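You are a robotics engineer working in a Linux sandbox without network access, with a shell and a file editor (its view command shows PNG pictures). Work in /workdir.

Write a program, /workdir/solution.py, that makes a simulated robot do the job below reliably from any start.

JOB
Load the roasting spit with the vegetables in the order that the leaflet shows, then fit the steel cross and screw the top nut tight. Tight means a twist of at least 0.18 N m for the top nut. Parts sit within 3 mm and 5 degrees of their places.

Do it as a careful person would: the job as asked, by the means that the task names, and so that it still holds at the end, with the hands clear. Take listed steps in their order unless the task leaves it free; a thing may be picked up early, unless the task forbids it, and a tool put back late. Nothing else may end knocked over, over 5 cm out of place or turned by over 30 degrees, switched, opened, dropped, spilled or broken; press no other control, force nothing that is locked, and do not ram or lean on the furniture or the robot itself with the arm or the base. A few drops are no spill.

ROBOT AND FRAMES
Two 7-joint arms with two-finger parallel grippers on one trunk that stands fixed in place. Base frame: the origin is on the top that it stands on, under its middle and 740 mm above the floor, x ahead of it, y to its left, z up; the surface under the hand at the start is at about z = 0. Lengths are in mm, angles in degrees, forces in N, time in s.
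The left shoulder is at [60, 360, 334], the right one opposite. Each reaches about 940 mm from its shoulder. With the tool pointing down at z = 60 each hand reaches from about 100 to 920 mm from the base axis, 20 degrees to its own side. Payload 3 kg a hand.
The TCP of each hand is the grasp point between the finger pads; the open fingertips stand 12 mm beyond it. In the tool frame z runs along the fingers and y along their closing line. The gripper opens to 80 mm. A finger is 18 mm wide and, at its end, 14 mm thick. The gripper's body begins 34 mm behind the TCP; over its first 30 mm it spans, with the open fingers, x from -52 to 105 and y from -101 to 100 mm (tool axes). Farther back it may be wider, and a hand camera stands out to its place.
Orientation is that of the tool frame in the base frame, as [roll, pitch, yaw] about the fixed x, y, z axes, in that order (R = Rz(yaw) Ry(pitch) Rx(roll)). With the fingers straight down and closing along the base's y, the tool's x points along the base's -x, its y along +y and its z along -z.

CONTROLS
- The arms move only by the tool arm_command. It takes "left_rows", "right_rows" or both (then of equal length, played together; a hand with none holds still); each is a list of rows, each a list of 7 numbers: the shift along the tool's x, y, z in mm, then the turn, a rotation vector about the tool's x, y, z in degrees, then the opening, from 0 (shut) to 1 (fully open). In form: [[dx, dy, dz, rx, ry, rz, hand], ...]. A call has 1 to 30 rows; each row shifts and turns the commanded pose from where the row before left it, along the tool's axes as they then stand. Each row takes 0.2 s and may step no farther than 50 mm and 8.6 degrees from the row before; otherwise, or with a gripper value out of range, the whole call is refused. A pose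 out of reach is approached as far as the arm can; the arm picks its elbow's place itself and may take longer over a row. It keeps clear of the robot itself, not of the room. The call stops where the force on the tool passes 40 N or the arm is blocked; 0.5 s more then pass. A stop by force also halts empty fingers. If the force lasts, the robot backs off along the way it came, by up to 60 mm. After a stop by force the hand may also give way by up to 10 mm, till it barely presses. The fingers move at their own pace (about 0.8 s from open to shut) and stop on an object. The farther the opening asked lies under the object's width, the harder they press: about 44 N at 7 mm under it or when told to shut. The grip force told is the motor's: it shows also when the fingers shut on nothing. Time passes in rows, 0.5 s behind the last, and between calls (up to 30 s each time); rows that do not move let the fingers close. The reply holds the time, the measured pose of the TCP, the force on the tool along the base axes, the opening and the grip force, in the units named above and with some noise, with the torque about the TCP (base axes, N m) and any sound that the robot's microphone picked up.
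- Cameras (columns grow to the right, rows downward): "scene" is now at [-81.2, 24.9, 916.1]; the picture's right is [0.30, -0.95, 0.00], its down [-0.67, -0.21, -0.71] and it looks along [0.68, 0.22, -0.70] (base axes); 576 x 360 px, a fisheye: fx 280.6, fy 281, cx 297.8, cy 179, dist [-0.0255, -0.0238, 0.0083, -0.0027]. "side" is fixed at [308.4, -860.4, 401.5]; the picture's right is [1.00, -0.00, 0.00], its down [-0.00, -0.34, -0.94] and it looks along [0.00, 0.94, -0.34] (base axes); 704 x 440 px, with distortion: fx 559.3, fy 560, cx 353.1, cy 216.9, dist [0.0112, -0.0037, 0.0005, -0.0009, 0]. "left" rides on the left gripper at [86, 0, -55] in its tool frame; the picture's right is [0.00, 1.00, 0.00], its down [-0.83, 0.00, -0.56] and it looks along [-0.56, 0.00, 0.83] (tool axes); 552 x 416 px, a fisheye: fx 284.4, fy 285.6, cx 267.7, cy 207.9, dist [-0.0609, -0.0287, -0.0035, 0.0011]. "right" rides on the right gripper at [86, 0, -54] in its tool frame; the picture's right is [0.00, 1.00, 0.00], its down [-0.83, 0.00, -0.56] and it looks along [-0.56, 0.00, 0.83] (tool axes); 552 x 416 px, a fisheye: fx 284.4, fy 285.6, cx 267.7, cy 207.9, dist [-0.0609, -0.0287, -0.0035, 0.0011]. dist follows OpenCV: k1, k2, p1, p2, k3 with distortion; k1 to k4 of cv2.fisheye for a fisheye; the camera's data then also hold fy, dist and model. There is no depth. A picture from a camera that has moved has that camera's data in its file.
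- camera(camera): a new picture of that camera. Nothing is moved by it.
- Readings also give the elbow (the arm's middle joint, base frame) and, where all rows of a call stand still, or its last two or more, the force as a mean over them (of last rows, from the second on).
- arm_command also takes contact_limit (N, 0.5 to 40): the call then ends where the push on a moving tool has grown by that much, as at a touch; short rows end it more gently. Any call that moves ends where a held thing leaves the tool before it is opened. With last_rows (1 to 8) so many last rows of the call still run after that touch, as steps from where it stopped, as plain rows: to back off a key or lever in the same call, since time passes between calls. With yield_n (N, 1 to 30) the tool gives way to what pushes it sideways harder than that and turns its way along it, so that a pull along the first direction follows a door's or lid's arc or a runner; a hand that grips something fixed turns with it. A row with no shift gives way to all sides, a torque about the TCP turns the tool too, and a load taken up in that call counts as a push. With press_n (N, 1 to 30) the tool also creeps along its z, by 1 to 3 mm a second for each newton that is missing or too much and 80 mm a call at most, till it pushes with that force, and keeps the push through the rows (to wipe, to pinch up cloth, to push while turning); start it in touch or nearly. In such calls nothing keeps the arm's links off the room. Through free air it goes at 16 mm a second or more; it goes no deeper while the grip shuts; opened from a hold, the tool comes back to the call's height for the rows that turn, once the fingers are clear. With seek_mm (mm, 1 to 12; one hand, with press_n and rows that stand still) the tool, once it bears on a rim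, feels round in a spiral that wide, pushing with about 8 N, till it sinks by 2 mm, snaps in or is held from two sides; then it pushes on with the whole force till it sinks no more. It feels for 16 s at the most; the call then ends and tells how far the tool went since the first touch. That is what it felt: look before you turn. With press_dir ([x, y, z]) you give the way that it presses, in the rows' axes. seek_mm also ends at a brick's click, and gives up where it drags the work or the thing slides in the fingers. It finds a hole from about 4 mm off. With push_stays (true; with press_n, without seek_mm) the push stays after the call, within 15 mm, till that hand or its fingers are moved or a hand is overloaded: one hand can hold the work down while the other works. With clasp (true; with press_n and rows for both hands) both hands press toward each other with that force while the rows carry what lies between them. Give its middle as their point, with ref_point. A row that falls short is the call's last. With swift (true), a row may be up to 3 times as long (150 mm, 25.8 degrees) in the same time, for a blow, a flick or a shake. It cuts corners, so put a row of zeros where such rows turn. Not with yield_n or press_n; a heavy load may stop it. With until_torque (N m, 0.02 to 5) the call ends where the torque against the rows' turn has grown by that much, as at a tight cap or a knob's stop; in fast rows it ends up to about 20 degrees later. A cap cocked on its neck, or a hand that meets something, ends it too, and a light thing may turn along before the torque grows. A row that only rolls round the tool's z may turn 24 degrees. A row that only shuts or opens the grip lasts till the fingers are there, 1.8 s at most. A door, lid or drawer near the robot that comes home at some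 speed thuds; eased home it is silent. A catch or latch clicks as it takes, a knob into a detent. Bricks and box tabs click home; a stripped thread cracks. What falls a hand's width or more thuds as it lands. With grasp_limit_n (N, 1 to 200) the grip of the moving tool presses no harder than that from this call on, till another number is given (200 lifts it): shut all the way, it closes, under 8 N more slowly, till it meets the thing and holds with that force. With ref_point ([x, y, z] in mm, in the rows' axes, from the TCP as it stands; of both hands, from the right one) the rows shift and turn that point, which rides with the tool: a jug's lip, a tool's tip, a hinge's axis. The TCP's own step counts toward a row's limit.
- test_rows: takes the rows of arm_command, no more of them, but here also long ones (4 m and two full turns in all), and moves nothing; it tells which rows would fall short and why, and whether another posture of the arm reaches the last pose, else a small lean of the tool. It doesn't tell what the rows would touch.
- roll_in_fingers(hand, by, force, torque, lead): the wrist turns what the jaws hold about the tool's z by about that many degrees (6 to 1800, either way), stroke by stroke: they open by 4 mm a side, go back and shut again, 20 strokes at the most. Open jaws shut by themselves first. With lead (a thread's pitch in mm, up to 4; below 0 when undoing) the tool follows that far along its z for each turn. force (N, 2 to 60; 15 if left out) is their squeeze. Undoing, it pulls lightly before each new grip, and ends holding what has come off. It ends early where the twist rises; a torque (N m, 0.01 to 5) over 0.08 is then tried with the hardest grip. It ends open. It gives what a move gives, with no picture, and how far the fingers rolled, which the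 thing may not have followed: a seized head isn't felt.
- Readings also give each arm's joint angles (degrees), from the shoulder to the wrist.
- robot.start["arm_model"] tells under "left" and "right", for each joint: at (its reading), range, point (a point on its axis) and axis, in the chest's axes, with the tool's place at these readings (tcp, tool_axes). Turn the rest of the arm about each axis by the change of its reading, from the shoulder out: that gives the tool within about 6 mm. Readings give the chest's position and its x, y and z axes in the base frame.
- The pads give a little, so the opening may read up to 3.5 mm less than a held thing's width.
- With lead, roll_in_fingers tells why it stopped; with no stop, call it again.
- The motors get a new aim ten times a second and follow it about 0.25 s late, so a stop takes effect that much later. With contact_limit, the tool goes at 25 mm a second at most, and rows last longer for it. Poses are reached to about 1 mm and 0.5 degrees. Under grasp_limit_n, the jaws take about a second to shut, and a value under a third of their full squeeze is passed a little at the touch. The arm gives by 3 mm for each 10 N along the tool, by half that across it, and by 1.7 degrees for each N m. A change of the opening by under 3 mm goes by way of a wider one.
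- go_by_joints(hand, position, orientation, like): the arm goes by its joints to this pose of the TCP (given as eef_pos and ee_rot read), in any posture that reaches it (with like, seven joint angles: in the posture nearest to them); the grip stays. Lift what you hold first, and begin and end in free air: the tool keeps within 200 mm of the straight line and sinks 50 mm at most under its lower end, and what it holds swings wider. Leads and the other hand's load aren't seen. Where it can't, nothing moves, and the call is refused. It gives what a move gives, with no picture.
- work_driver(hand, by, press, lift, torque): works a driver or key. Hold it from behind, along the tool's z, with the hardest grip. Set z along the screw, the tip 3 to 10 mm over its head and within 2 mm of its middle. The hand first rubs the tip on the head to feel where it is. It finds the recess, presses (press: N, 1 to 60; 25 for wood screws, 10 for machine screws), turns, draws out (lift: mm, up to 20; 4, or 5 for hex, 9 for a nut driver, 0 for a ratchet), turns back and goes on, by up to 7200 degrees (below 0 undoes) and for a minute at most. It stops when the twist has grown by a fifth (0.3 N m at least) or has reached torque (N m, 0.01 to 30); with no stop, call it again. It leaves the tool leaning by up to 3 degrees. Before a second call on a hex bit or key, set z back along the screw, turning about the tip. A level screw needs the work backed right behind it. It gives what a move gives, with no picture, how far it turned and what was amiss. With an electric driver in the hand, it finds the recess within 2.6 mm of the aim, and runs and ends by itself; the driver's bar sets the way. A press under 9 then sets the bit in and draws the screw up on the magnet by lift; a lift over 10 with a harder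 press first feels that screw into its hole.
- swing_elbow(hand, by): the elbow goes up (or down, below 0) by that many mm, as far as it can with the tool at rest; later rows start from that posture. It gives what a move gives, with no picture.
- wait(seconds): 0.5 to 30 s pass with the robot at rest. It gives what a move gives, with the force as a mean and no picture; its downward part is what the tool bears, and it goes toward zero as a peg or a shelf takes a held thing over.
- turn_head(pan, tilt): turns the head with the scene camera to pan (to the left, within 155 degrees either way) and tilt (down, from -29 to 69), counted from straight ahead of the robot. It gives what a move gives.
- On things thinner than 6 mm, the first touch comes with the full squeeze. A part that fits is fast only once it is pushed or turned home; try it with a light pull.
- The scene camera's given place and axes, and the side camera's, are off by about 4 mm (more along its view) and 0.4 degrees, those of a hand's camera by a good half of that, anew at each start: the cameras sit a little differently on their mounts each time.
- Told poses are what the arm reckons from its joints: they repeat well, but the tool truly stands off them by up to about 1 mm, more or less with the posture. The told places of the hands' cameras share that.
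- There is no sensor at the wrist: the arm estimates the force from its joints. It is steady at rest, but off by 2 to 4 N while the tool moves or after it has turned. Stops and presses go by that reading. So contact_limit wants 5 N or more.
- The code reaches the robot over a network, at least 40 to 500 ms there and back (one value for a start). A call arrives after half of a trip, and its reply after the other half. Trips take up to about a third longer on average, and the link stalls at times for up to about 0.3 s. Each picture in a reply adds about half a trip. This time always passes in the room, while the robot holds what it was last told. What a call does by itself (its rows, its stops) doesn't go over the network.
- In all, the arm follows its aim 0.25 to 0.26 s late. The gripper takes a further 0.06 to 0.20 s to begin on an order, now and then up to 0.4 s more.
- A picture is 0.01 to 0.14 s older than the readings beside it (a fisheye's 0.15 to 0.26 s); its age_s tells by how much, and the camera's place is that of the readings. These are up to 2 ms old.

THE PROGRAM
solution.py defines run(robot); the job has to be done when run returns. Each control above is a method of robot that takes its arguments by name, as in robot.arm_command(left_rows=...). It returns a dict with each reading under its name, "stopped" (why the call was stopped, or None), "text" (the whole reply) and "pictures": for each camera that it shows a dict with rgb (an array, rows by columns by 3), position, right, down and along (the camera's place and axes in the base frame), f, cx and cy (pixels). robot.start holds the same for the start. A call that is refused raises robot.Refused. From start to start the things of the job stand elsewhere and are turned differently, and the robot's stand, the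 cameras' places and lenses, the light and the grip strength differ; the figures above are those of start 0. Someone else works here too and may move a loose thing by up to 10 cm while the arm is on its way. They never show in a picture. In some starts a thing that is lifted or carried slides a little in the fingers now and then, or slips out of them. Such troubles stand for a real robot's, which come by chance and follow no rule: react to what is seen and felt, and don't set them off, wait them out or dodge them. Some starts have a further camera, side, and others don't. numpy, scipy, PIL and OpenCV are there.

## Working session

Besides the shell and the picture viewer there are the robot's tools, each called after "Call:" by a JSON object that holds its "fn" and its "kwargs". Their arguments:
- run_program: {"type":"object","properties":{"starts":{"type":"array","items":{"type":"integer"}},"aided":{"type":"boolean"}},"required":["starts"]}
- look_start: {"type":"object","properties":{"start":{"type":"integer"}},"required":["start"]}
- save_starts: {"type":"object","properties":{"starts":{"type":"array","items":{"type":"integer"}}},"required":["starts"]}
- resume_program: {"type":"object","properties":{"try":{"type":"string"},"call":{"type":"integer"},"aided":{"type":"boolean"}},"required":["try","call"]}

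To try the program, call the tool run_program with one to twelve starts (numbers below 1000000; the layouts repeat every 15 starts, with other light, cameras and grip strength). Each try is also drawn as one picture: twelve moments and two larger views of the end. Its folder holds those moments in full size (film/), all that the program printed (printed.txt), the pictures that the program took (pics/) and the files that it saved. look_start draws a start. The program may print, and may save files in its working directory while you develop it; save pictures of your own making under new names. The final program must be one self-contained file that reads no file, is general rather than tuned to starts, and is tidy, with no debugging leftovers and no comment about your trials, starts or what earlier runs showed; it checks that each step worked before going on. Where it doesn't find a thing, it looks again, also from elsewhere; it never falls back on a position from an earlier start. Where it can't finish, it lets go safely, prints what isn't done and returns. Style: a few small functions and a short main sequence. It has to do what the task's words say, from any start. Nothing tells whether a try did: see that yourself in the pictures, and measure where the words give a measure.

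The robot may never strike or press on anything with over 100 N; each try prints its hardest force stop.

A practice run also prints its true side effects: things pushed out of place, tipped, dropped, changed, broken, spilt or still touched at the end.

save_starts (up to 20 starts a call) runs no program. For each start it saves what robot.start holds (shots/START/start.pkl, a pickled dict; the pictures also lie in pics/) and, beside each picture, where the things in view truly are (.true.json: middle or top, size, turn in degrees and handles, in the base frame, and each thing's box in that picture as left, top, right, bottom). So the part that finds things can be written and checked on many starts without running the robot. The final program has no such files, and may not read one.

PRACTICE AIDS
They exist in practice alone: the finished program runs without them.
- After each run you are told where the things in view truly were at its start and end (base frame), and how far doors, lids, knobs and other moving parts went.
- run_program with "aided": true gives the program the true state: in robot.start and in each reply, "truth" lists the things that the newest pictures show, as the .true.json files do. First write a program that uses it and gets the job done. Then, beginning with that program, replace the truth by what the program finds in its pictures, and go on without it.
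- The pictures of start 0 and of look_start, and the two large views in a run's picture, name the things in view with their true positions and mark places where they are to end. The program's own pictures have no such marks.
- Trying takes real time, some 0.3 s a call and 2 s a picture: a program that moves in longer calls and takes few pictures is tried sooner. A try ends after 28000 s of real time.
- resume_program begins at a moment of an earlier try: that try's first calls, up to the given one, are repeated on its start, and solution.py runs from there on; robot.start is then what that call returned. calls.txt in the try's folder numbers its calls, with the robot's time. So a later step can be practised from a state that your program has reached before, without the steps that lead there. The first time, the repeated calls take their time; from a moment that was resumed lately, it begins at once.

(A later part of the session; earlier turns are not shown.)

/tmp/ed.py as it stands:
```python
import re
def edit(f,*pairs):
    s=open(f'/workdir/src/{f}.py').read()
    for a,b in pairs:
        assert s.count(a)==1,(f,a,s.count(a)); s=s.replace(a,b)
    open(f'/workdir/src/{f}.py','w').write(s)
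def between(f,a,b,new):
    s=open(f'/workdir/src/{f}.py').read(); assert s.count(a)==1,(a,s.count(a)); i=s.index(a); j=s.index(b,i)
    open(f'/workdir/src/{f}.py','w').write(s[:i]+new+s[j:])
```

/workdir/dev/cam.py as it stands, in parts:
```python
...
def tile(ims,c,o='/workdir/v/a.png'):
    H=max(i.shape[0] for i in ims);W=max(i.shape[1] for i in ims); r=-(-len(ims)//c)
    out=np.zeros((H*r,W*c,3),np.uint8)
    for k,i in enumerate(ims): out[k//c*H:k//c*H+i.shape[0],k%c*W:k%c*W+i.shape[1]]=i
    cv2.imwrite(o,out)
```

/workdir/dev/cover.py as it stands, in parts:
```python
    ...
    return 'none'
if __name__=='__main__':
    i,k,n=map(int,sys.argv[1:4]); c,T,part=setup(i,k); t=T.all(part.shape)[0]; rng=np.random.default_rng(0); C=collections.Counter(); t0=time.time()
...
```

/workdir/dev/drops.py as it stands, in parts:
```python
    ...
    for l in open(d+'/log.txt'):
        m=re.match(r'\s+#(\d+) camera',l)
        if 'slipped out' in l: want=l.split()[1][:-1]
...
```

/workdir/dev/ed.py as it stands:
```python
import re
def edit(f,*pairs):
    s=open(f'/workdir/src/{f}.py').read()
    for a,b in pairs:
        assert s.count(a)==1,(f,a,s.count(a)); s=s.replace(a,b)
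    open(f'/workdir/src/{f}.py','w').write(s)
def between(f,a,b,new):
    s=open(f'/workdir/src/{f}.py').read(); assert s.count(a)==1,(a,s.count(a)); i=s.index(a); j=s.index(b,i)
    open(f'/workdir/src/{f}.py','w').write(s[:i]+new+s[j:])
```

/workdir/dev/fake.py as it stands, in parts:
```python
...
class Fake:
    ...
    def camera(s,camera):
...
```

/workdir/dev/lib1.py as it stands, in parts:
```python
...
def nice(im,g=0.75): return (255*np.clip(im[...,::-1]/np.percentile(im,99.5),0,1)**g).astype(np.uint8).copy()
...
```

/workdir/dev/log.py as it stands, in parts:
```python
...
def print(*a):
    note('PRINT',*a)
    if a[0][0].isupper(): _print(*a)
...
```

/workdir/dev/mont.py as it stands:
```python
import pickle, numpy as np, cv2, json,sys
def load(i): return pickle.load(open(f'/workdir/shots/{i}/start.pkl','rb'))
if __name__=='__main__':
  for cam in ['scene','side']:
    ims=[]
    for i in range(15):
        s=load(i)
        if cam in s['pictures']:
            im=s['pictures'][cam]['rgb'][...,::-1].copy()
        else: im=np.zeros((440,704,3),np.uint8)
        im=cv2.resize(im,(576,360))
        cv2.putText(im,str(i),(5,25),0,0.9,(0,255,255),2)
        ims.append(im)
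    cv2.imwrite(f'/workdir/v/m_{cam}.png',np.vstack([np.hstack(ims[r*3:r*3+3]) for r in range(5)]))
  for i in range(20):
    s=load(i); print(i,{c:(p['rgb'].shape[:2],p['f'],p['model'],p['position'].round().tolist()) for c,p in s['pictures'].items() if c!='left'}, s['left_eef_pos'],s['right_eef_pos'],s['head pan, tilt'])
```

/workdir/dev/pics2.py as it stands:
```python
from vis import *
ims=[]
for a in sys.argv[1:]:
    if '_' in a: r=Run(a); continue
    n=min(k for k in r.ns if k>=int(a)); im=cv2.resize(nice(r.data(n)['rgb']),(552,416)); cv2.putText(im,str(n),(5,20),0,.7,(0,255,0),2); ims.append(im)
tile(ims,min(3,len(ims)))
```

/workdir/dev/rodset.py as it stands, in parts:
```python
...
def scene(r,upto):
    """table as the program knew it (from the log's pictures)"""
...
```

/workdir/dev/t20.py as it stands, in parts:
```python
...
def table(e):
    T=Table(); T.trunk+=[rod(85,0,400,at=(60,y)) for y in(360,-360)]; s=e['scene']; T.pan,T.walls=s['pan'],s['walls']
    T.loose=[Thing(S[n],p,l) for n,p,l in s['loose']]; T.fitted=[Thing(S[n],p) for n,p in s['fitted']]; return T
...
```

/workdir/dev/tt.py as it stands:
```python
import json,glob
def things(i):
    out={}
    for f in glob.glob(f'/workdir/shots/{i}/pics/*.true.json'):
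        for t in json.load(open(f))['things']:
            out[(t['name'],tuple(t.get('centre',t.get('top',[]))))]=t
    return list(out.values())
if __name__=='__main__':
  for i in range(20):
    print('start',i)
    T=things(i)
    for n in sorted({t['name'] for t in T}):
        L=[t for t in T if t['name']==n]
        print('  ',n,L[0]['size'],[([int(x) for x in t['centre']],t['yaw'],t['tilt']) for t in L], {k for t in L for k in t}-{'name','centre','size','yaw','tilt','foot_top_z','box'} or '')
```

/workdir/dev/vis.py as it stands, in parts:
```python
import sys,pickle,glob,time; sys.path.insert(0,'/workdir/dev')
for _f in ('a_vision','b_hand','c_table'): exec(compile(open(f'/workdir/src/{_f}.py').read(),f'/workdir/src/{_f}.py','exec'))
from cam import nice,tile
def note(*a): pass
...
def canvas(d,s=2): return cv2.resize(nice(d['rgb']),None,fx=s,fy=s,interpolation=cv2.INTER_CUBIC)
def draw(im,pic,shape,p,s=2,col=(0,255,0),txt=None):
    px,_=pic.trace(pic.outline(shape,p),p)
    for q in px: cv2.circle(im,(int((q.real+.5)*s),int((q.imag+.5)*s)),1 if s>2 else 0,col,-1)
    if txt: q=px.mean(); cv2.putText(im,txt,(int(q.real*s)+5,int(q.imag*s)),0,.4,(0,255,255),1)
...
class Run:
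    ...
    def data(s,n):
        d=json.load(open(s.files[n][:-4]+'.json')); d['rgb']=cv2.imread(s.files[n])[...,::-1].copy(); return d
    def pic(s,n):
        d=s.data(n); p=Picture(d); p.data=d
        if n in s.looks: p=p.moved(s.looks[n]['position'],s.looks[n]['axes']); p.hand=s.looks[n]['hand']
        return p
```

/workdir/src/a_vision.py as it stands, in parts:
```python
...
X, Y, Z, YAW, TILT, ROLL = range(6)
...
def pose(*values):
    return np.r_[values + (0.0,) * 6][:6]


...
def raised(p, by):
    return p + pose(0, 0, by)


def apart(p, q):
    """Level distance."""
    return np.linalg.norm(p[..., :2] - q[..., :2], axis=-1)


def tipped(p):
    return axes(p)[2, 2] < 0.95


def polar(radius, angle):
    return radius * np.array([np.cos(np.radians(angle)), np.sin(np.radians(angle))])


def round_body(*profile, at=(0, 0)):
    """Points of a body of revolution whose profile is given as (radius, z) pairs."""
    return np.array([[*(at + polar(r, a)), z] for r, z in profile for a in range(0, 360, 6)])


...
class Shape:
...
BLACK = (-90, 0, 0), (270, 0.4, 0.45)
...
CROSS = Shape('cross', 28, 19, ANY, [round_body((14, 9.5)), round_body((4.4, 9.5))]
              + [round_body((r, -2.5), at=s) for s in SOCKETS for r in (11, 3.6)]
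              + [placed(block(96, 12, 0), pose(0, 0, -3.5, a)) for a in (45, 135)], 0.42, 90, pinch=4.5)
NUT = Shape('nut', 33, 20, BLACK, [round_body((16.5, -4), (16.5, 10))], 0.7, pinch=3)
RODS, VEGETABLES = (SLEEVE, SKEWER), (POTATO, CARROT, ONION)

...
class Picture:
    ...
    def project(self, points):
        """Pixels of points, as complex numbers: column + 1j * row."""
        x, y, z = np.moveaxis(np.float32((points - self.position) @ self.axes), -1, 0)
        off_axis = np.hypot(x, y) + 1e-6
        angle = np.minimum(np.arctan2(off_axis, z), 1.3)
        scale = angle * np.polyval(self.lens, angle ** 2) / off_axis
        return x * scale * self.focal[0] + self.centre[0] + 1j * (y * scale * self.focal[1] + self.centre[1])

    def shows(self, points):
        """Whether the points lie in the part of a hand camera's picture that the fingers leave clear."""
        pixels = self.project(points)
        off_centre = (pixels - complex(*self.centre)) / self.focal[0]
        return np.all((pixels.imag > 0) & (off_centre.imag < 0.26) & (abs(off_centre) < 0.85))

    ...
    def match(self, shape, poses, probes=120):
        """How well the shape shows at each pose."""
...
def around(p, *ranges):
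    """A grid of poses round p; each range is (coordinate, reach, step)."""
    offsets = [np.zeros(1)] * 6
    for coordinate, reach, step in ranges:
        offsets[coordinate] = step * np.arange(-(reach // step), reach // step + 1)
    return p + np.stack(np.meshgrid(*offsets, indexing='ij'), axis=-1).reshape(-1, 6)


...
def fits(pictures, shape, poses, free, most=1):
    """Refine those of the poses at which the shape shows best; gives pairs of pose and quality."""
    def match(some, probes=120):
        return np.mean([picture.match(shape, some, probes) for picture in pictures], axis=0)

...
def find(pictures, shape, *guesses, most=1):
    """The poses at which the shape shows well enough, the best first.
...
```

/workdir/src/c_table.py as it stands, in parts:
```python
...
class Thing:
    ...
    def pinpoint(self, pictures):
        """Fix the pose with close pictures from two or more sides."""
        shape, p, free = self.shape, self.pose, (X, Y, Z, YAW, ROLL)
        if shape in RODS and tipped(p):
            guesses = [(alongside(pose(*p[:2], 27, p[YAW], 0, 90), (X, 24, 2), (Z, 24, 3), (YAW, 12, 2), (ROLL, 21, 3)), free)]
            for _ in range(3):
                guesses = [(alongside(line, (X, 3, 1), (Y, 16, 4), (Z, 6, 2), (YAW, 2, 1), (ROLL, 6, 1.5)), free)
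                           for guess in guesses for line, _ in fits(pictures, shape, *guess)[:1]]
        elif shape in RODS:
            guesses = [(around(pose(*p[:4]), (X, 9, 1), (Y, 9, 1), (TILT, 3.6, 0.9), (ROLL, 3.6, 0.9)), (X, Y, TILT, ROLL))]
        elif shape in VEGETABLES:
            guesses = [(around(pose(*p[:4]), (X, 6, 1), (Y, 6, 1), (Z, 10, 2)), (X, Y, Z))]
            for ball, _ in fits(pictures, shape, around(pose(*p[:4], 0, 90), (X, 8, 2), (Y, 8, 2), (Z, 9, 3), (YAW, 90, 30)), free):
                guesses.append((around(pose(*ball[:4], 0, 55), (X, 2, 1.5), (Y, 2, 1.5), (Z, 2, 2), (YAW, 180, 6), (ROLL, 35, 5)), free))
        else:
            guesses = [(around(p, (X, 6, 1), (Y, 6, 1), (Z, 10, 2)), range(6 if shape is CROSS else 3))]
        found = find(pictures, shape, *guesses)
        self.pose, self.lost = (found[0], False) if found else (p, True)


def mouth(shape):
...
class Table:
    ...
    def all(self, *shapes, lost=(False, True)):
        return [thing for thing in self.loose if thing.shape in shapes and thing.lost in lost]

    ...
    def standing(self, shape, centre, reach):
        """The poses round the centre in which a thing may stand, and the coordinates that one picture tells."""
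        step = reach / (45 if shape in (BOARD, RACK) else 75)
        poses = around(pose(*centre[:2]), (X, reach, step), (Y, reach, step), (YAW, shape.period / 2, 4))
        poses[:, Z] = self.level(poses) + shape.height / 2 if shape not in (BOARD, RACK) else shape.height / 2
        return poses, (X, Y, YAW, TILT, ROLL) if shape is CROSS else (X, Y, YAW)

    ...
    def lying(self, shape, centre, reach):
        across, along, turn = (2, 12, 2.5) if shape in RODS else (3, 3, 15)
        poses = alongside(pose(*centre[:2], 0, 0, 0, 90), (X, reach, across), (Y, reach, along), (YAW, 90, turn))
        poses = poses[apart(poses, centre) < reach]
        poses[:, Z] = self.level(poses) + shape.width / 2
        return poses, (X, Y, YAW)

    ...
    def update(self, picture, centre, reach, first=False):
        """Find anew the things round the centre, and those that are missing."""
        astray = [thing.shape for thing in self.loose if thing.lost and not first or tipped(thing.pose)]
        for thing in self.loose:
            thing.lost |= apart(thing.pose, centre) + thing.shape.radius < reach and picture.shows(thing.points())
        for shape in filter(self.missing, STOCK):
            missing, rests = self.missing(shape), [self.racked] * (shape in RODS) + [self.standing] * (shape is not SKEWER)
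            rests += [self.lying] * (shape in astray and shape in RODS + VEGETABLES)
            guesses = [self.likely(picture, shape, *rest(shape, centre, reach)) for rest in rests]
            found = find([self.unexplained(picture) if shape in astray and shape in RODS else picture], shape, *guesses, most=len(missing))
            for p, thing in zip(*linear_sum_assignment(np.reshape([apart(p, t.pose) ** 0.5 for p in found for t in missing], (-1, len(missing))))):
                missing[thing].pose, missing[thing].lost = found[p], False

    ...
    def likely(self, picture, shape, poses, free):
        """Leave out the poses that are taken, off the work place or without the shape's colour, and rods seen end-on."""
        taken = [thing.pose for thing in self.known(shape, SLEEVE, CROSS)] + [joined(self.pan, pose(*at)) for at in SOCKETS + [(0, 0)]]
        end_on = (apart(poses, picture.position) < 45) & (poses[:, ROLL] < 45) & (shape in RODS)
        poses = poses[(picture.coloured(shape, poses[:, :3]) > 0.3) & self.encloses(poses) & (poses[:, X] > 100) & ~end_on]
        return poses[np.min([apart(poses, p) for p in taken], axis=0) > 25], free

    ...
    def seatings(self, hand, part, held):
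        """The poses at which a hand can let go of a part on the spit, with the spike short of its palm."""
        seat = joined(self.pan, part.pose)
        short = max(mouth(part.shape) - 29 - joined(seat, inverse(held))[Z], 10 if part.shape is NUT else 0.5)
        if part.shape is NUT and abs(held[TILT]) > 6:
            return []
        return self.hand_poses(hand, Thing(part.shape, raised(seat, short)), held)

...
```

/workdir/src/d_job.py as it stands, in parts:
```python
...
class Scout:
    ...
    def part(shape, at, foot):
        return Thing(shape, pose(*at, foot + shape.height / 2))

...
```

View /workdir/v/a.png

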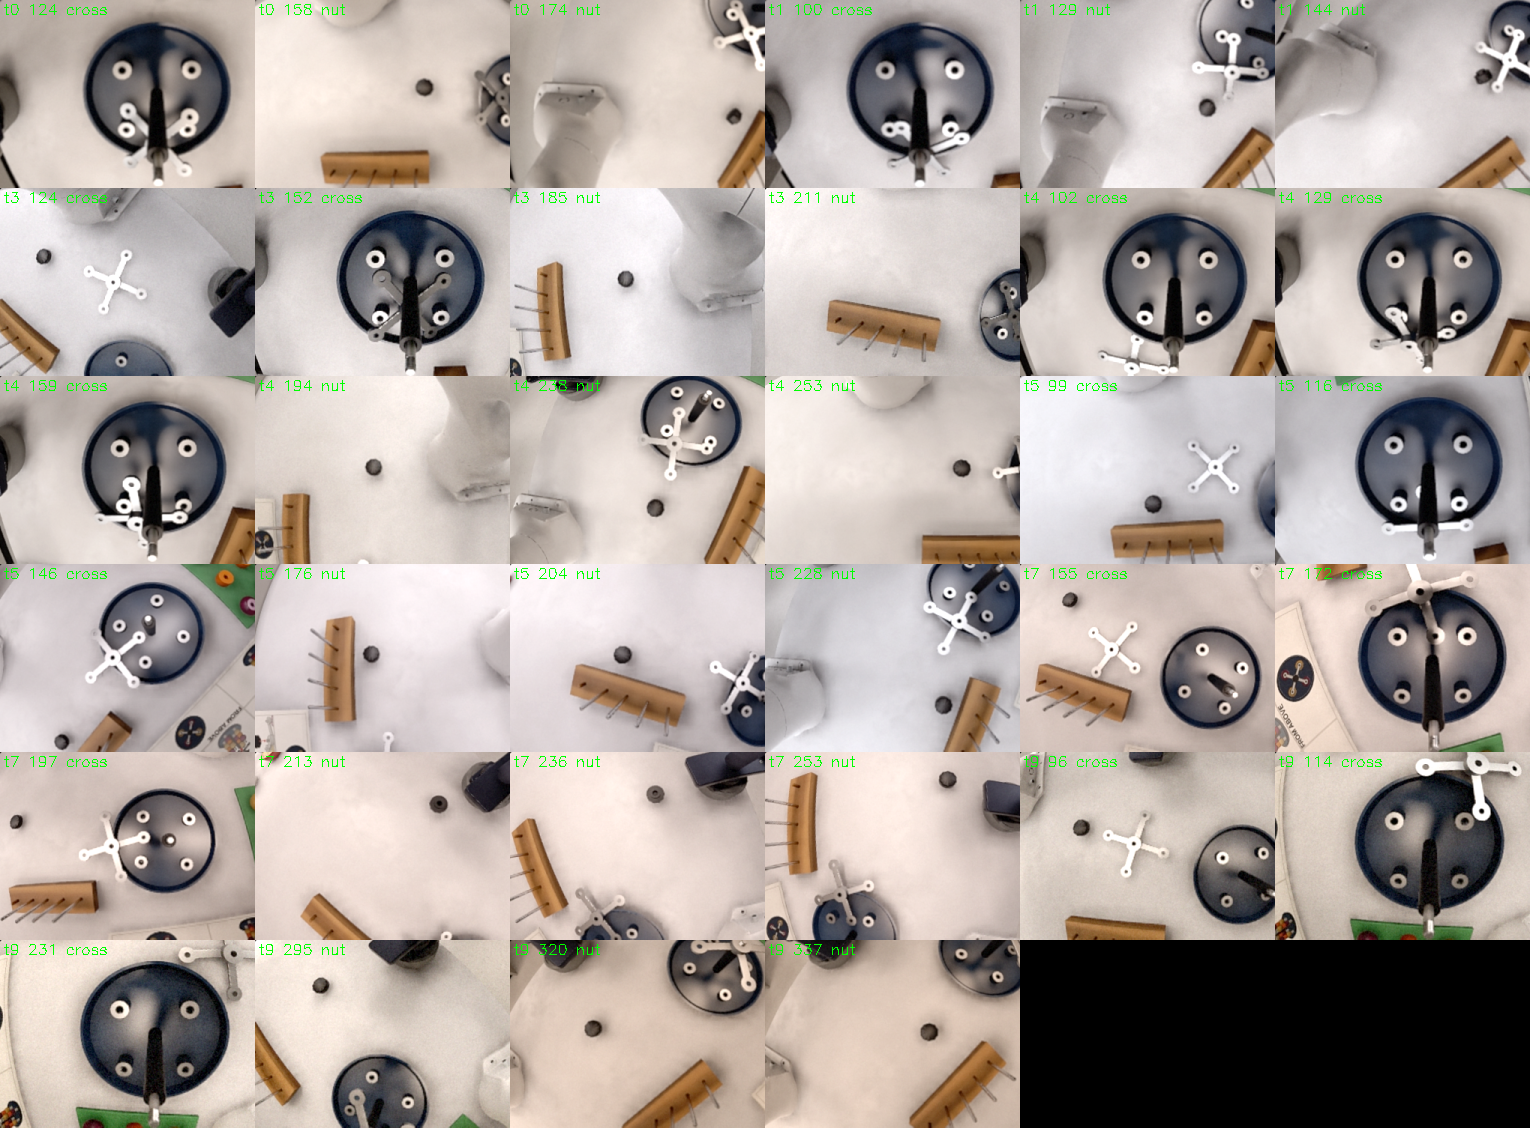

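```bash
cd /workdir; cat > dev/why.sh <<'E'
#!/bin/sh
# why.sh RUN pattern occurrence lines
grep -v "test_rows\|go_b" /workdir/runs/$1/log.txt | grep -v "${5:-zzzz}" | grep -m$3 -B$4 "$2" | tail -$(($4+1)) | sed -E 's/ [0-9]+s\/[0-9]+//; s/ Mz [^ ]+//; s/ q \[[^]]*\]//; s/\{.camera.*//; s/; the commanded.*//; s/, /,/g' | tr -s ' ' | cut -c1-190
E
chmod +x dev/why.sh; dev/why.sh 016_start0 "sleeve: things" 1 9 "fit [^s]\|fit sk"; dev/why.sh 016_start7 "sleeve: things" 1 9 "fit [^s]\|fit sk"; dev/why.sh 016_start3 "cross: things" 1 8 "fit [^c]"; dev/why.sh 016_start7 "cross: things" 1 24 "fit [^c]"; cd dev; python pics2.py 016_start0 180 184 016_start1 152
```

```text
 #48 arm_ r [350.7,-133.2,280.0] [-179.9,-9.8,-81.5] F [-2.2,-1.7,0.0] w 79.9 0.2
 #49 arm_ r [356.7,-250.7,334.3] [179.8,-19.7,180.0] F [0.2,1.8,-1.3] w 79.9 0.2
 #50 camera 
PICK sleeve right [335. 252.8 75.5 -0.1 0. 0. ] [335. 252.8 136. 89.9 0. 0. ] [ 0. 0. -60.5 0. 0. 0. ]
 #53 arm_ r [377.8,-113.4,298.1] [179.9,-13.5,-156.8] F [0.0,0.1,-2.4] w 36.2 0.2
 #55 arm_ r [351.0,59.8,261.3] [179.9,-6.7,-133.3] F [-0.7,-0.6,-0.9] w 36.2 0.1
 #57 arm_ r [251.6,260.0,225.0] [179.9,-0.2,-110.0] F [-0.6,-1.1,-0.9] w 36.2 0.0
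 #59 camera 
 fit sleeve 1 [270.7 269.6 75.5 0.1 0. 0. ] 0.44 False
PRINT sleeve: things are not where they were seen before
 #59 camera 
 #60 arm_ r [494.1,-160.7,532.4] [179.8,0.3,179.8] F [0.8,0.0,-0.4] w 80.0 0.1
 #62 arm_ r [508.6,-360.6,729.5] [179.9,20.2,179.8] F [0.5,-1.4,0.4] w 80.0 0.0
PICK sleeve left [361.9 516. 75.5 0.1 0. 0. ] [363. 516. 135.9 0.1 -12. 0. ] [ 11.5 0. -59.3 0. 12. 0. ]
 #66 arm_ l [475.1,479.1,477.3] [-179.9,3.9,169.8] F [2.0,0.7,-0.2] w 35.8 0.0
 #67 arm_ l [412.1,581.9,225.2] [179.9,-11.8,160.1] F [0.1,2.3,-2.2] w 35.8 0.0
 #69 camera 
 fit sleeve 1 [317.9 529.5 75.5 -0.1 0. 0. ] 0.41 False
 fit sleeve 1 [359.4 539.3 75.5 -0.1 0. 0. ] 0.33 True
PRINT sleeve: things are not where they were seen before
 #86 arm_ l [265.5,-252.8,224.4] [179.9,-0.1,45.3] F [0.9,-2.6,0.0] w 46.0 0.1
 #88 camera 
 fit cross 1 [ 193.1 -211.3 9.5 -24.6 -0. 0.1] 0.6 True
 #89 arm_ l [192.9,-211.5,224.1] [179.9,-0.2,65.2] F [0.5,-1.9,-1.1] w 46.0 0.1
 #90 arm_ l [193.7,-211.6,78.2] [179.9,-0.2,65.1] F [0.9,-1.6,-0.6] w 46.0 0.0
 #91 camera 
 fit cross 2 [ 193.4 -211.3 10.4 -24.6 0.1 0.6] 0.31 True
pinpoint [ 193.1 -211.3 9.5 -24.6 -0. 0.1] True
PRINT cross: things are not where they were seen before
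 #114 arm_ r [318.1,265.8,207.6] [-179.9,0.0,-92.7] F [0.6,-0.1,-1.8] w 35.5 0.1
 #115 arm_ r [318.9,265.4,224.9] [-179.9,0.0,-92.7] F [1.4,-0.9,-2.0] w 35.5 0.1
 #117 arm_ r [317.3,243.2,225.6] [-179.9,0.0,-92.7] F [0.3,0.1,-0.9] w 35.5 0.1
 #118 camera 
seated sleeve [-0.3 0.2 0. -0.4 0. 0. ] 0.7773936258633082 True
PICK cross right [249.1 45.9 9.5 -7.9 0.3 -0.8] [249.1 46.1 19. 82. -0.8 -0.3] [ 0. 0. -9.5 0. 0. 0. ]
 #121 arm_ r [169.5,67.1,224.7] [-180.0,-0.6,-118.1] F [0.0,-0.3,-0.3] w 45.5 0.1
 #123 camera 
 fit cross 1 [247.6 46.1 9.5 -8.2 -0.4 -0.1] 0.67 True
 #124 arm_ r [247.8,45.9,224.7] [179.4,0.1,-98.2] F [0.4,-0.3,-1.4] w 45.5 0.0
 #125 arm_ r [248.3,46.3,78.9] [179.9,0.1,-98.3] F [1.7,-0.7,-0.5] w 45.5 0.0
 #126 camera 
 fit cross 2 [247.5 46.3 9.6 -8.2 -0.1 0.1] 0.7 True
pinpoint [247.5 46.3 9.6 -8.2 -0.1 0.1] False
 #127 arm_ r [248.3,45.9,58.7] [179.9,0.1,-98.4] F [0.6,-0.1,-0.4] w 45.5 0.1
 #128 arm_ r {'contact_limit': 9} [247.8,46.2,19.0] [179.9,0.1,-98.3] F [0.9,-1.1,0.8] w 45.5 0.1
 #129 arm_ r [247.7,46.2,19.0] [179.9,0.1,-98.3] F [0.9,-1.1,0.4] w 0.0 18.7
PRINT cross: the fingers missed it
 #130 arm_ r [247.7,46.2,19.0] [179.9,0.1,-98.3] F [1.0,-1.0,0.2] w 18.0 0.0
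 #131 arm_ r [248.0,45.8,225.0] [179.9,0.2,-98.3] F [-0.2,-0.7,-1.5] w 18.0 0.0
PICK cross right [247.5 46.3 9.6 -8.2 -0.1 0.1] [247.5 46.2 19.1 171.8 0.1 -0.1] [ 0. 0. -9.5 0. 0. 0. ]
 #134 arm_ r [229.0,-34.6,225.0] [180.0,-0.2,-28.3] F [-0.1,-0.1,-0.9] w 46.0 0.1
 #136 camera 
 fit cross 1 [326.3 -10.6 9.5 -6. 0.2 0. ] 0.74 True
PRINT cross: things are not where they were seen before
```

View /workdir/v/a.png

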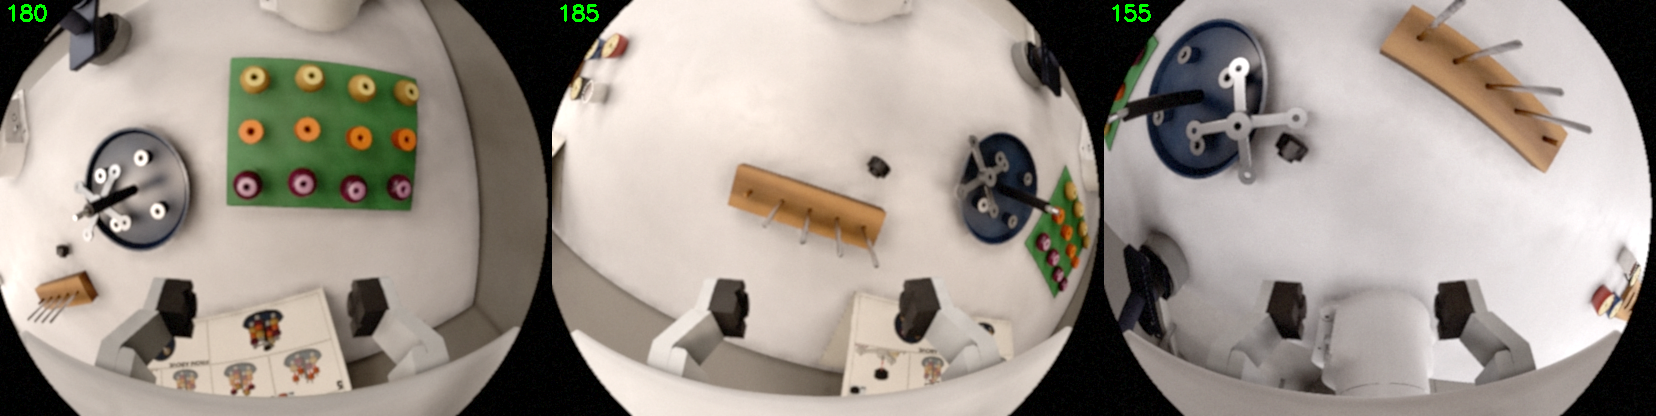

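```bash
cd /workdir/dev; grep -h "PICK nut" ../runs/016_start[01]/log.txt | cut -c1-60 | awk 'NR==4||NR==20'; cat > t24.py <<'E'
from vis import *
ims=[]
for d,n0 in (('016_start0',174),('016_start1',144),('016_start5',176)):
    r=Run(d); L=[l for l in open(r.d+'/log.txt') if l.startswith('PICK nut')][3 if '5' not in d else 1]; p=np.array(L[L.index('[')+1:L.index(']')].split(),float); p[Z]=14
    ps=[r.pic(n) for n in r.ns if n0<=n<(999 if '5' not in d else 200)]; ps=sorted([q for q in ps if q.shows(p[None,:3])],key=lambda q:np.linalg.norm(q.position-p[:3]))
    for q in ps[:12:2] if '5' not in d else ps[:2]:
        a=p[:3]-q.position; a/=np.linalg.norm(a); u=np.cross(a,[0,0,1.]); u/=np.linalg.norm(u); v=np.cross(a,u); g=np.linspace(-32,32,200)
        px=q.project(p[:3]+g[:,None,None]*v+g[None,:,None]*u); ims.append(np.uint8(255*(cv2.remap(nice(q.data['rgb']),np.float32(px.real),np.float32(px.imag),cv2.INTER_CUBIC)/255)**.6))
tile(ims,7)
E
python t24.py
```

```text
PICK nut left [ 335.  -236.1   10.    -0.1    0.     0. ] [ 
PICK nut right [ 257.3 -163.6   10.    -0.     0.     0. ] [
```

View /workdir/v/a.png

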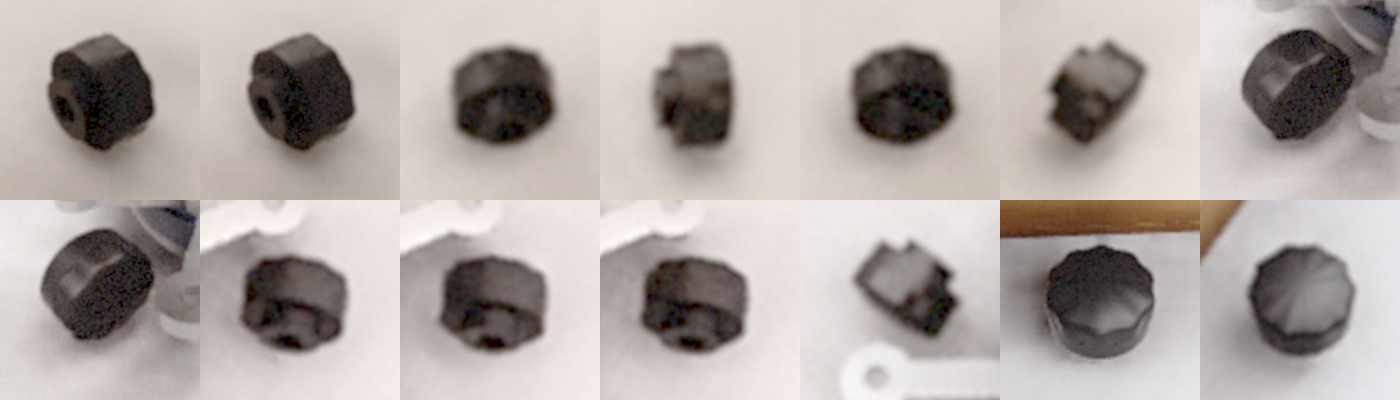

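```bash
cd /workdir/dev; grep -h "fit nut [23]" ../runs/016_*/log.txt | tr -s ' ' | awk '{printf "%s/%s ", $(NF-6),$(NF-1)}'; echo; cat > t25.py <<'E'
from vis import *
import re
ims=[]
for d,n0,n1 in (('016_start7',213,285),('016_start3',211,260)):
    r=Run(d); k=0
    for l in open(r.d+'/log.txt'):
        m=re.match(r'\s+#(\d+) camera',l)
        if m: n=int(m[1]); new=True
        if 'fit nut' in l and n0<=n<=n1 and float(l.split()[-2])>.65 and new and k<7:
            new=False; k+=1; p=np.array(l[l.index('[')+1:l.index(']')].split(),float); q=r.pic(n); print(n,p[:3],l.split()[-2],end='; ')
            a=p[:3]-q.position; a/=np.linalg.norm(a); u=np.cross(a,[0,0,1.]); u/=np.linalg.norm(u); v=np.cross(a,u); g=np.linspace(-45,45,180)
            px=q.project(p[:3]+g[:,None,None]*v+g[None,:,None]*u); ims.append(np.uint8(255*(cv2.remap(nice(q.data['rgb']),np.float32(px.real),np.float32(px.imag),cv2.INTER_CUBIC)/255)**.6))
tile(ims,7)
E
python t25.py
```

```text
13.8/0.93 11.8/0.77 15.3/0.51 15.8/0.58 16./0.56 12.7/0.86 11.7/0.93 15.8/0.46 15.8/0.49 15.9/0.49 13.1/0.79 12.7/0.76 13.3/0.87 2.2/0.35 12.6/0.75 12.3/0.83 12.5/0.94 12.6/0.94 12.5/0.91 12.4/0.93 11.7/0.88 12.7/0.86 12.5/0.91 11.5/0.93 11./0.92 12.3/0.95 12.1/0.78 11.7/0.75 11.3/0.74 12.8/0.94 
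213 [102.3 -37.1  10. ] 0.99; 222 [101.3 -38.   10. ] 0.99; 225 [102.5 -38.1  11.5] 0.93; 236 [133.   -4.3  10. ] 0.99; 240 [132.5  -5.2  10. ] 0.99; 243 [133.2  -5.3  11. ] 0.92; 253 [120.7 -47.8  10. ] 0.99; 
```

View /workdir/v/a.png

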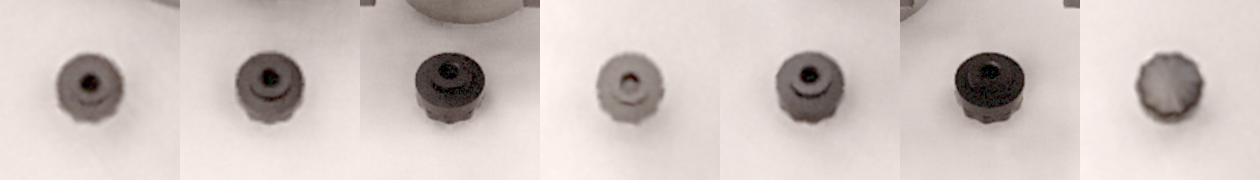

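```bash
cd /workdir/dev; cat > nutset.py <<'E'
from vis import *
import re
SETS=[]
for d in sorted(glob.glob('/workdir/runs/016_*'))+['/workdir/runs/014_start%d'%k for k in (2,13,18,21,26,27,28)]:
    r=Run(d); cams=[]; seen=[]
    for l in open(d+'/log.txt'):
        m=re.match(r'\s+#(\d+) camera',l)
        if m: cams.append(int(m[1])); new=True
        if 'fit nut 2' in l and new:
            new=False; p=np.array(l[l.index('[')+1:l.index(']')].split(),float)
            if any(apart(p,q)<5 for q in seen): continue
            seen.append(p); kind='lying' if float(l.split()[-2])<.6 else 'flip' if d.endswith('016_start7') and cams[-1] in(225,243) else 'up'
            SETS.append((kind,d[-7:],p,[r.pic(n) for n in cams[:-3:-1]]))
def nut(H,K,R=16.5,b=10): return replace(NUT,height=H,pieces=[round_body((R,H/2),(R,H/2-K),(b,-H/2))])
if __name__=='__main__':
  for H,K,R in ((20,14,16.5),(22,16,16.5),(22,17,16.3),(24,18,16.5),(24,18,16),(24,19,16.2),(26,20,16)):
    N=nut(H,K,R); out={}
    for kind,d,p,pics in SETS:
        if kind=='lying': g=(around(pose(*p[:2],16,0,0,90),(X,6,1.5),(Y,6,1.5),(YAW,180,8)),(X,Y,Z,YAW))
        else: g=(around(pose(*p[:2],H/2,0,0,180*(kind=='flip')),(X,6,1),(Y,6,1),(Z,8,2)),(X,Y,Z))
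        q,s=max(fits(pics,N,*g),key=lambda f:f[1]); out.setdefault(kind,[]).append((q[Z]-(16.5 if kind=='lying' else H/2),s))
    print(H,K,R,*[f'{k} {len(v)} z{np.mean(v,0)[0]:.1f}±{np.std(v,0)[0]:.1f} q{np.mean(v,0)[1]:.2f} min{np.min(v,0)[1]:.2f};' for k,v in out.items()])
E
OMP_NUM_THREADS=1 python nutset.py
```

```text
20 14 16.5 up 25 z2.4±0.6 q0.86 min0.75; lying 3 z1.7±1.2 q0.59 min0.36; flip 2 z7.3±0.2 q0.93 min0.92;
22 16 16.5 up 25 z0.6±0.4 q0.94 min0.86; lying 3 z-0.1±2.1 q0.54 min0.36; flip 2 z4.6±0.1 q0.94 min0.93;
22 17 16.3 up 25 z0.9±0.5 q0.91 min0.80; lying 3 z0.7±2.7 q0.56 min0.35; flip 2 z3.8±0.3 q0.89 min0.88;
24 18 16.5 up 25 z-1.6±0.4 q0.89 min0.69; lying 3 z-0.7±2.6 q0.54 min0.34; flip 2 z2.1±0.7 q0.79 min0.75;
24 18 16 up 25 z-0.5±0.7 q0.85 min0.74; lying 3 z-0.9±3.3 q0.55 min0.34; flip 2 z3.2±0.3 q0.86 min0.86;
24 19 16.2 up 25 z-1.0±0.5 q0.84 min0.61; lying 3 z-1.9±3.5 q0.52 min0.34; flip 2 z1.5±0.7 q0.76 min0.73;
26 20 16 up 25 z-2.7±0.7 q0.79 min0.54; lying 3 z-1.7±2.8 q0.46 min0.29; flip 2 z0.7±0.8 q0.70 min0.65;
```

```bash
cd /workdir/dev; cat > t26.py <<'E'
from nutset import *
N=nut(22,16); ims=[]
for kind,d,p,pics in [s for s in SETS if s[0]=='flip'][:1]+[s for s in SETS if s[0]=='up' and s[1]=='_start7'][-1:]+[s for s in SETS if s[0]=='lying'][:2]:
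    if kind=='lying': g=(around(pose(*p[:2],16,0,0,90),(X,6,1.5),(Y,6,1.5),(YAW,180,8)),(X,Y,Z,YAW))
    else: g=(around(pose(*p[:2],11,0,0,180*(kind=='flip')),(X,6,1),(Y,6,1),(Z,8,2)),(X,Y,Z))
    p,s=max(fits(pics,N,*g),key=lambda f:f[1]); print(kind,p,s)
    for q in pics:
        k=5 if q is pics[0] else 9; im=np.uint8(255*(canvas(q.data,k)/255)**.6); draw(im,q,N,p,k); c=q.project(p[:3])*k; ims.append(im[int(c.imag)-200:int(c.imag)+200,int(c.real)-190:int(c.real)+190])
tile(ims,4)
E
python t26.py
```

```text
flip [101.53 -37.92  15.48   0.     0.   180.  ] 0.9310981920005652
up [120.62 -48.64  11.13   0.     0.     0.  ] 0.9639210671557473
lying [ 338.14 -236.46   18.55 -112.06    0.     90.  ] 0.6891949650774122
lying [ 253.61 -163.24   17.17   80.37    0.     90.  ] 0.5862319472539552
```

View /workdir/v/a.png

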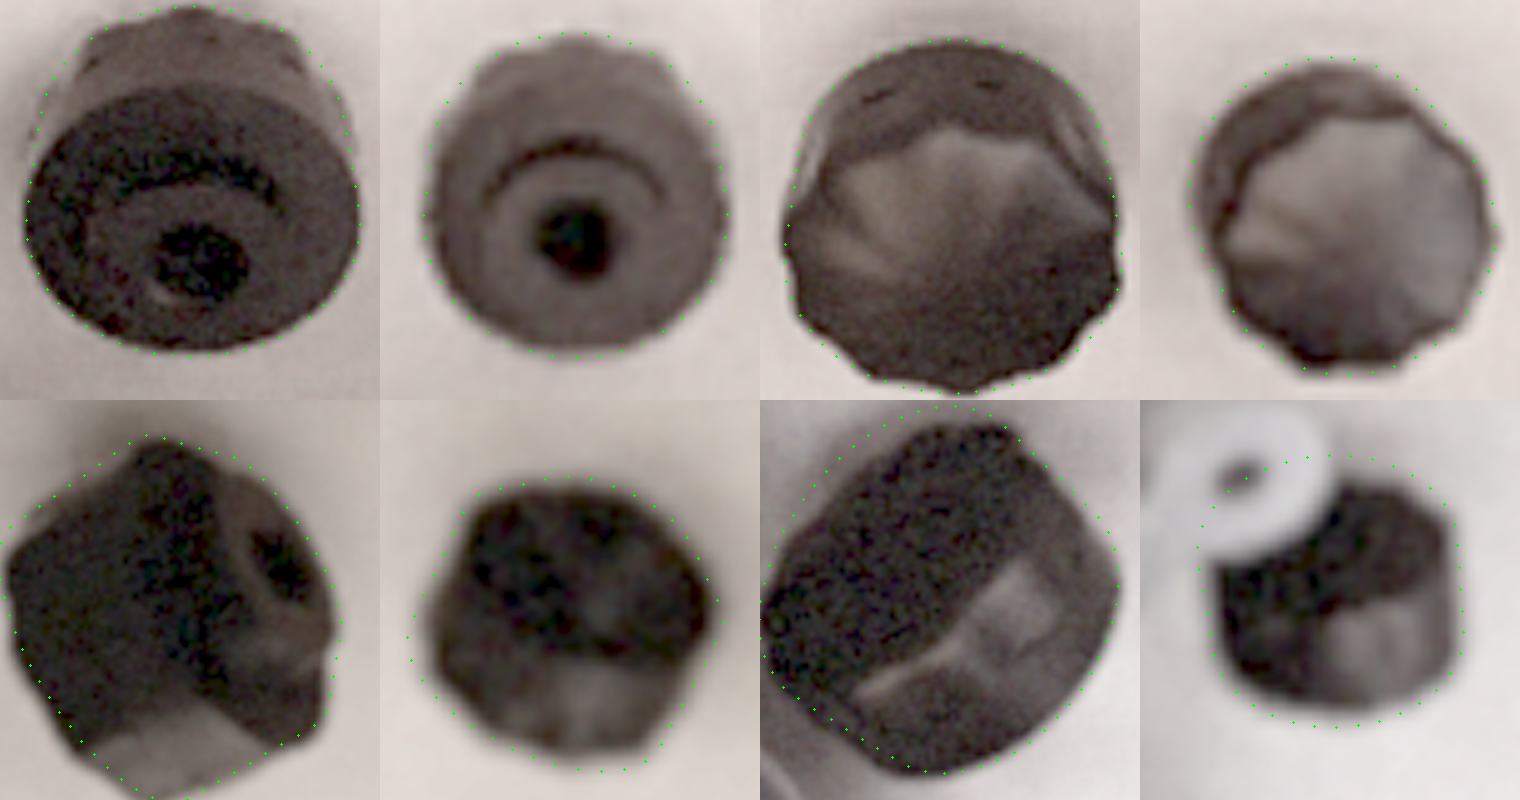

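```bash
cd /workdir/dev; python - <<'E'
from ed import *
edit('a_vision',("""NUT = Shape('nut', 33, 20, BLACK, [round_body((16.5, -4), (16.5, 10))], 0.7, pinch=3)
""","""NUT = Shape('nut', 33, 22, BLACK, [round_body((10, -11), (16.5, -5), (16.5, 11))], 0.55, pinch=4)
NUT_HOLE = replace(NUT, pieces=[round_body((4, -11)), round_body((10, -5))])
"""))
edit('c_table',("(X, Y, YAW, TILT, ROLL) if shape is CROSS","range(6) if shape is CROSS"),("10 if part.shape is NUT else 0.5","8 if part.shape is NUT else 0.5"),
("""        else:
            guesses = [(around(p, (X, 6, 1), (Y, 6, 1), (Z, 10, 2)), range(6 if shape is CROSS else 3))]
        found = find(pictures, shape, *guesses)
        self.pose, self.lost = (found[0], False) if found else (p, True)
""","""        elif shape is NUT:
            guesses = [(around(pose(*p[:4]), (X, 6, 1), (Y, 6, 1), (Z, 10, 2)), (X, Y, Z)),
                       (around(pose(*p[:4], 0, 90), (X, 6, 1.5), (Y, 6, 1.5), (Z, 6, 2), (YAW, 180, 8)), (X, Y, Z, YAW))]
        else:
            guesses = [(around(p, (X, 6, 1), (Y, 6, 1), (Z, 10, 2)), range(6))]
        found = find(pictures, shape, *guesses)
        self.pose, self.lost = (found[0], False) if found else (p, True)
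        if shape is NUT and not tipped(self.pose):
            upturned = pose(*raised(self.pose, 6)[:4], 0, 180)
            note('hole', [picture.match(NUT_HOLE, around(upturned, (X, 1, 0.5), (Y, 1, 0.5))).max() for picture in pictures])
            if np.mean([picture.match(NUT_HOLE, around(upturned, (X, 1, 0.5), (Y, 1, 0.5))).max() for picture in pictures]) > 0.3:
                self.pose = upturned
"""),
("(shape in astray and shape in RODS + VEGETABLES)","(shape in astray and shape in RODS + VEGETABLES + (NUT,))"),
("(Y, reach, along), (YAW, 90, turn))","(Y, reach, along), (YAW, 180 if shape is NUT else 90, turn))"))
E
cat > t27.py <<'E'
from nutset import *
import vis
for kind,d,p,pics in SETS:
    out=[]; vis.note=lambda *a:out.append(np.round(a[-1],2) if a and a[0]=='hole' else a[-2] if a else '')
    t=Thing(NUT,pose(*p[:2],11)); t.pinpoint(pics); print(kind,d,t.pose[2:].round(),t.lost,*out)
E
cat > t28.py <<'E'
from rodset import *
from t20 import table
import vis
for d in sorted(glob.glob('/workdir/runs/016_*')):
    r=Run(d); want=None; T=None
    for l in open(d+'/log.txt'):
        m=re.match(r'\s+#(\d+) camera',l)
        if 'slipped out' in l: want=l.split()[1][:-1]
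        if m and want and r.looks[int(m[1])]['hand'][Z]>330:
            n=int(m[1]); T=T or table(dict(scene=scene(r,n))); sh=CROSS if want=='cross' else NUT; want=None; pic=r.pic(n); h=pic.hand
            c=pose(*(pic.position[:2]+polar(pic.position[Z]*np.tan(np.radians(h[TILT]+21)),h[YAW]))); T.all(sh)[0].lost=True
            out=[]; vis.note=lambda *a:out.append(a[-2] if a else '')
            f=find([pic],sh,*[T.likely(pic,sh,*g(sh,c,260)) for g in [T.standing]+[T.lying]*(sh is NUT)]); print(d[-2:],n,sh.name,*[p.round() for p in f],*out)
E
export OMP_NUM_THREADS=1; python t28.py > /tmp/o28 & python t27.py; wait; cat /tmp/o28
```

```text
up _start0 [13.  0.  0.  0.] False 0.91 0.5 [0.02 0.1 ]
up _start0 [12.  0.  0.  0.] False 0.94 0.42 [0.09 0.06]
lying _start0 [  19. -112.    0.   90.] False 0.46 0.7
up _start1 [12.  0.  0.  0.] False 0.94 0.52 [0.03 0.08]
up _start1 [11.  0.  0.  0.] False 0.95 0.6 [-0.01  0.11]
lying _start1 [  17. -155.    0.   90.] False 0.43 0.6
up _start3 [12.  0.  0.  0.] False 0.92 0.64 [-0.02  0.04]
up _start4 [12.  0.  0.  0.] False 0.95 0.51 [-0.06  0.1 ]
lying _start4 [11.  0.  0.  0.] True 0.4 0.37 [0.01 0.26]
up _start4 [11.  0.  0.  0.] False 0.86 0.57 [0.09 0.17]
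up _start4 [11.  0.  0.  0.] False 0.95 0.49 [0.12 0.13]
up _start4 [12.  0.  0.  0.] False 0.98 0.6 [-0.    0.04]
up _start5 [11.  0.  0.  0.] False 0.94 0.61 [0.03 0.11]
up _start5 [12.  0.  0.  0.] False 0.87 0.52 [0.08 0.07]
up _start7 [12.  0.  0.  0.] False 0.97 0.59 [0.  0.1]
flip _start7 [ 16.   0.   0. 180.] False 0.93 0.7 [0.14 0.53]
flip _start7 [ 16.   0.   0. 180.] False 0.95 0.65 [0.16 0.64]
up _start7 [11.  0.  0.  0.] False 0.96 0.56 [-0.01 -0.02]
up _start9 [11.  0.  0.  0.] False 0.96 0.52 [-0.01 -0.04]
up _start9 [11.  0.  0.  0.] False 0.91 0.55 [ 0.02 -0.02]
up _start9 [12.  0.  0.  0.] False 0.96 0.55 [ 0.01 -0.01]
up _start2 [11.  0.  0.  0.] False 0.97 0.6 [-0.07  0.39]
up start13 [12.  0.  0.  0.] False 0.97 0.58 [0.05 0.22]
up start18 [12.  0.  0.  0.] False 0.88 0.59 [0.01 0.19]
up start21 [12.  0.  0.  0.] False 0.96 0.52 [0.  0.2]
up start26 [11.  0.  0.  0.] False 0.95 0.74 [0.3  0.21]
up start26 [11.  0.  0.  0.] False 0.86 0.56 [0.03 0.14]
up start27 [12.  0.  0.  0.] False 0.96 0.61 [0.01 0.09]
up start27 [12.  0.  0.  0.] False 0.97 0.52 [ 0.02 -0.03]
up start28 [11.  0.  0.  0.] False 0.94 0.56 [0.07 0.16]
t0 133 cross [281. -70.  29.  -2.  10.  -3.] 0.42 0.4  0.33
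t0 158 nut [ 267. -214.   11.    1.    0.    0.] 0.99 0.4 0.51 0.39 0.65 0.59 0.56 0.42
t0 174 nut [ 335. -236.   11.    0.    0.    0.] 0.69 0.5 0.36 0.44 0.64 0.47 0.31 0.36
t1 109 cross [ 264. -107.   38.  -22.   -1.   12.] 0.79 0.35  
t1 129 nut [ 262. -200.   11.    1.    0.    0.] 0.99 0.47 0.38 0.32 0.76 0.6 0.57 0.33
t1 144 nut [ 255. -163.   16.   76.    0.   90.] 0.62 0.42 0.4 0.41 0.78 0.45 0.52 0.44
t3 124 cross [ 156. -177.    9.  -25.   -1.   -1.] 0.84 0.31  
t3 161 cross 0.38   
t3 185 nut [ 222. -337.   11.    1.    0.    0.] 0.99 0.61 0.34 0.69 0.4
t3 211 nut [ 549. -140.   11.    0.    0.    0.] 0.64 0.61  0.42 0.46 0.54 0.31 0.53
t4 111 cross [ 204. -187.    8.   37.    0.    0.] 0.78 0.35 0.35 0.34
t4 138 cross [ 241. -106.   33.  -20.   -7.   12.] 0.79 0.36 0.34 
t4 168 cross [246. -85.  38. -33.  -2.   9.] 0.82 0.34  0.33
t4 194 nut [ 241. -337.   11.    1.    0.    0.] 0.99 0.42  0.67 0.56 0.39 
t4 238 nut [ 255. -213.   11.    0.    0.    0.] 0.99 0.53 0.36 0.46 0.76 0.44 0.56 0.44
t4 253 nut [ 255. -211.   11.    0.    0.    0.] 1.0 0.48 0.45 0.37 0.8 0.61 0.48 0.32
t5 99 cross [ 295. -205.    7.   -1.   -0.    0.] 0.82 0.31  
t5 126 cross [ 330. -101.   32.   38.   -0.   -1.] 0.73  0.32 0.35
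t5 146 cross [ 335. -103.   35.   38.   -0.   -1.] 0.83 0.36  0.34
t5 176 nut [ 366. -325.   11.    1.    0.    0.] 1.0 0.52 0.61 0.52 0.72 0.4 0.42 
t5 204 nut [ 366. -329.   11.    0.    0.    0.] 1.0 0.36 0.32 0.45 0.84 0.48 0.44 0.42
t5 228 nut [ 367. -261.   11.    0.    0.    0.] 0.99 0.58 0.59 0.43 0.71 0.51 0.58 0.59
t7 155 cross [329.  64.   8.  23.   0.  -0.] 0.85 0.37  
t7 182 cross [329. 171.  32. -31.  -1.   0.] 0.71   
t7 197 cross [328. 171.  35. -31.  -0.  -0.] 0.8 0.34  0.36
t7 213 nut [103. -37.  11.   0.   0.   0.] 0.99 0.38 0.31  0.71 0.38 0.59 0.39
t7 236 nut [133.  -4.  11.   0.   0.   0.] 0.99 0.34 0.33 0.35 0.63 0.5 0.38 0.48
t7 253 nut [121. -48.  11.   0.   0.   0.] 0.99 0.35  0.32 0.7 0.36 0.36 0.42
t9 96 cross [211. -33.   8.  26.  -0.   1.] 0.78  0.31 
t9 123 cross 0.38  0.35 0.34
t9 240 cross [192.  45.   7. -26.   0.   0.] 0.72 0.32  
t9 295 nut [183. -79.  11.   0.   0.   0.] 0.99 0.51 0.48 0.48 0.75 0.67 0.69 0.4
t9 320 nut [182. -82.  11.   0.   0.   0.] 0.99 0.53 0.47 0.43 0.7 0.71 0.65 0.65
t9 337 nut [283. -31.  11.   0.   0.   0.] 0.99 0.31   0.63 0.57 0.33 
```

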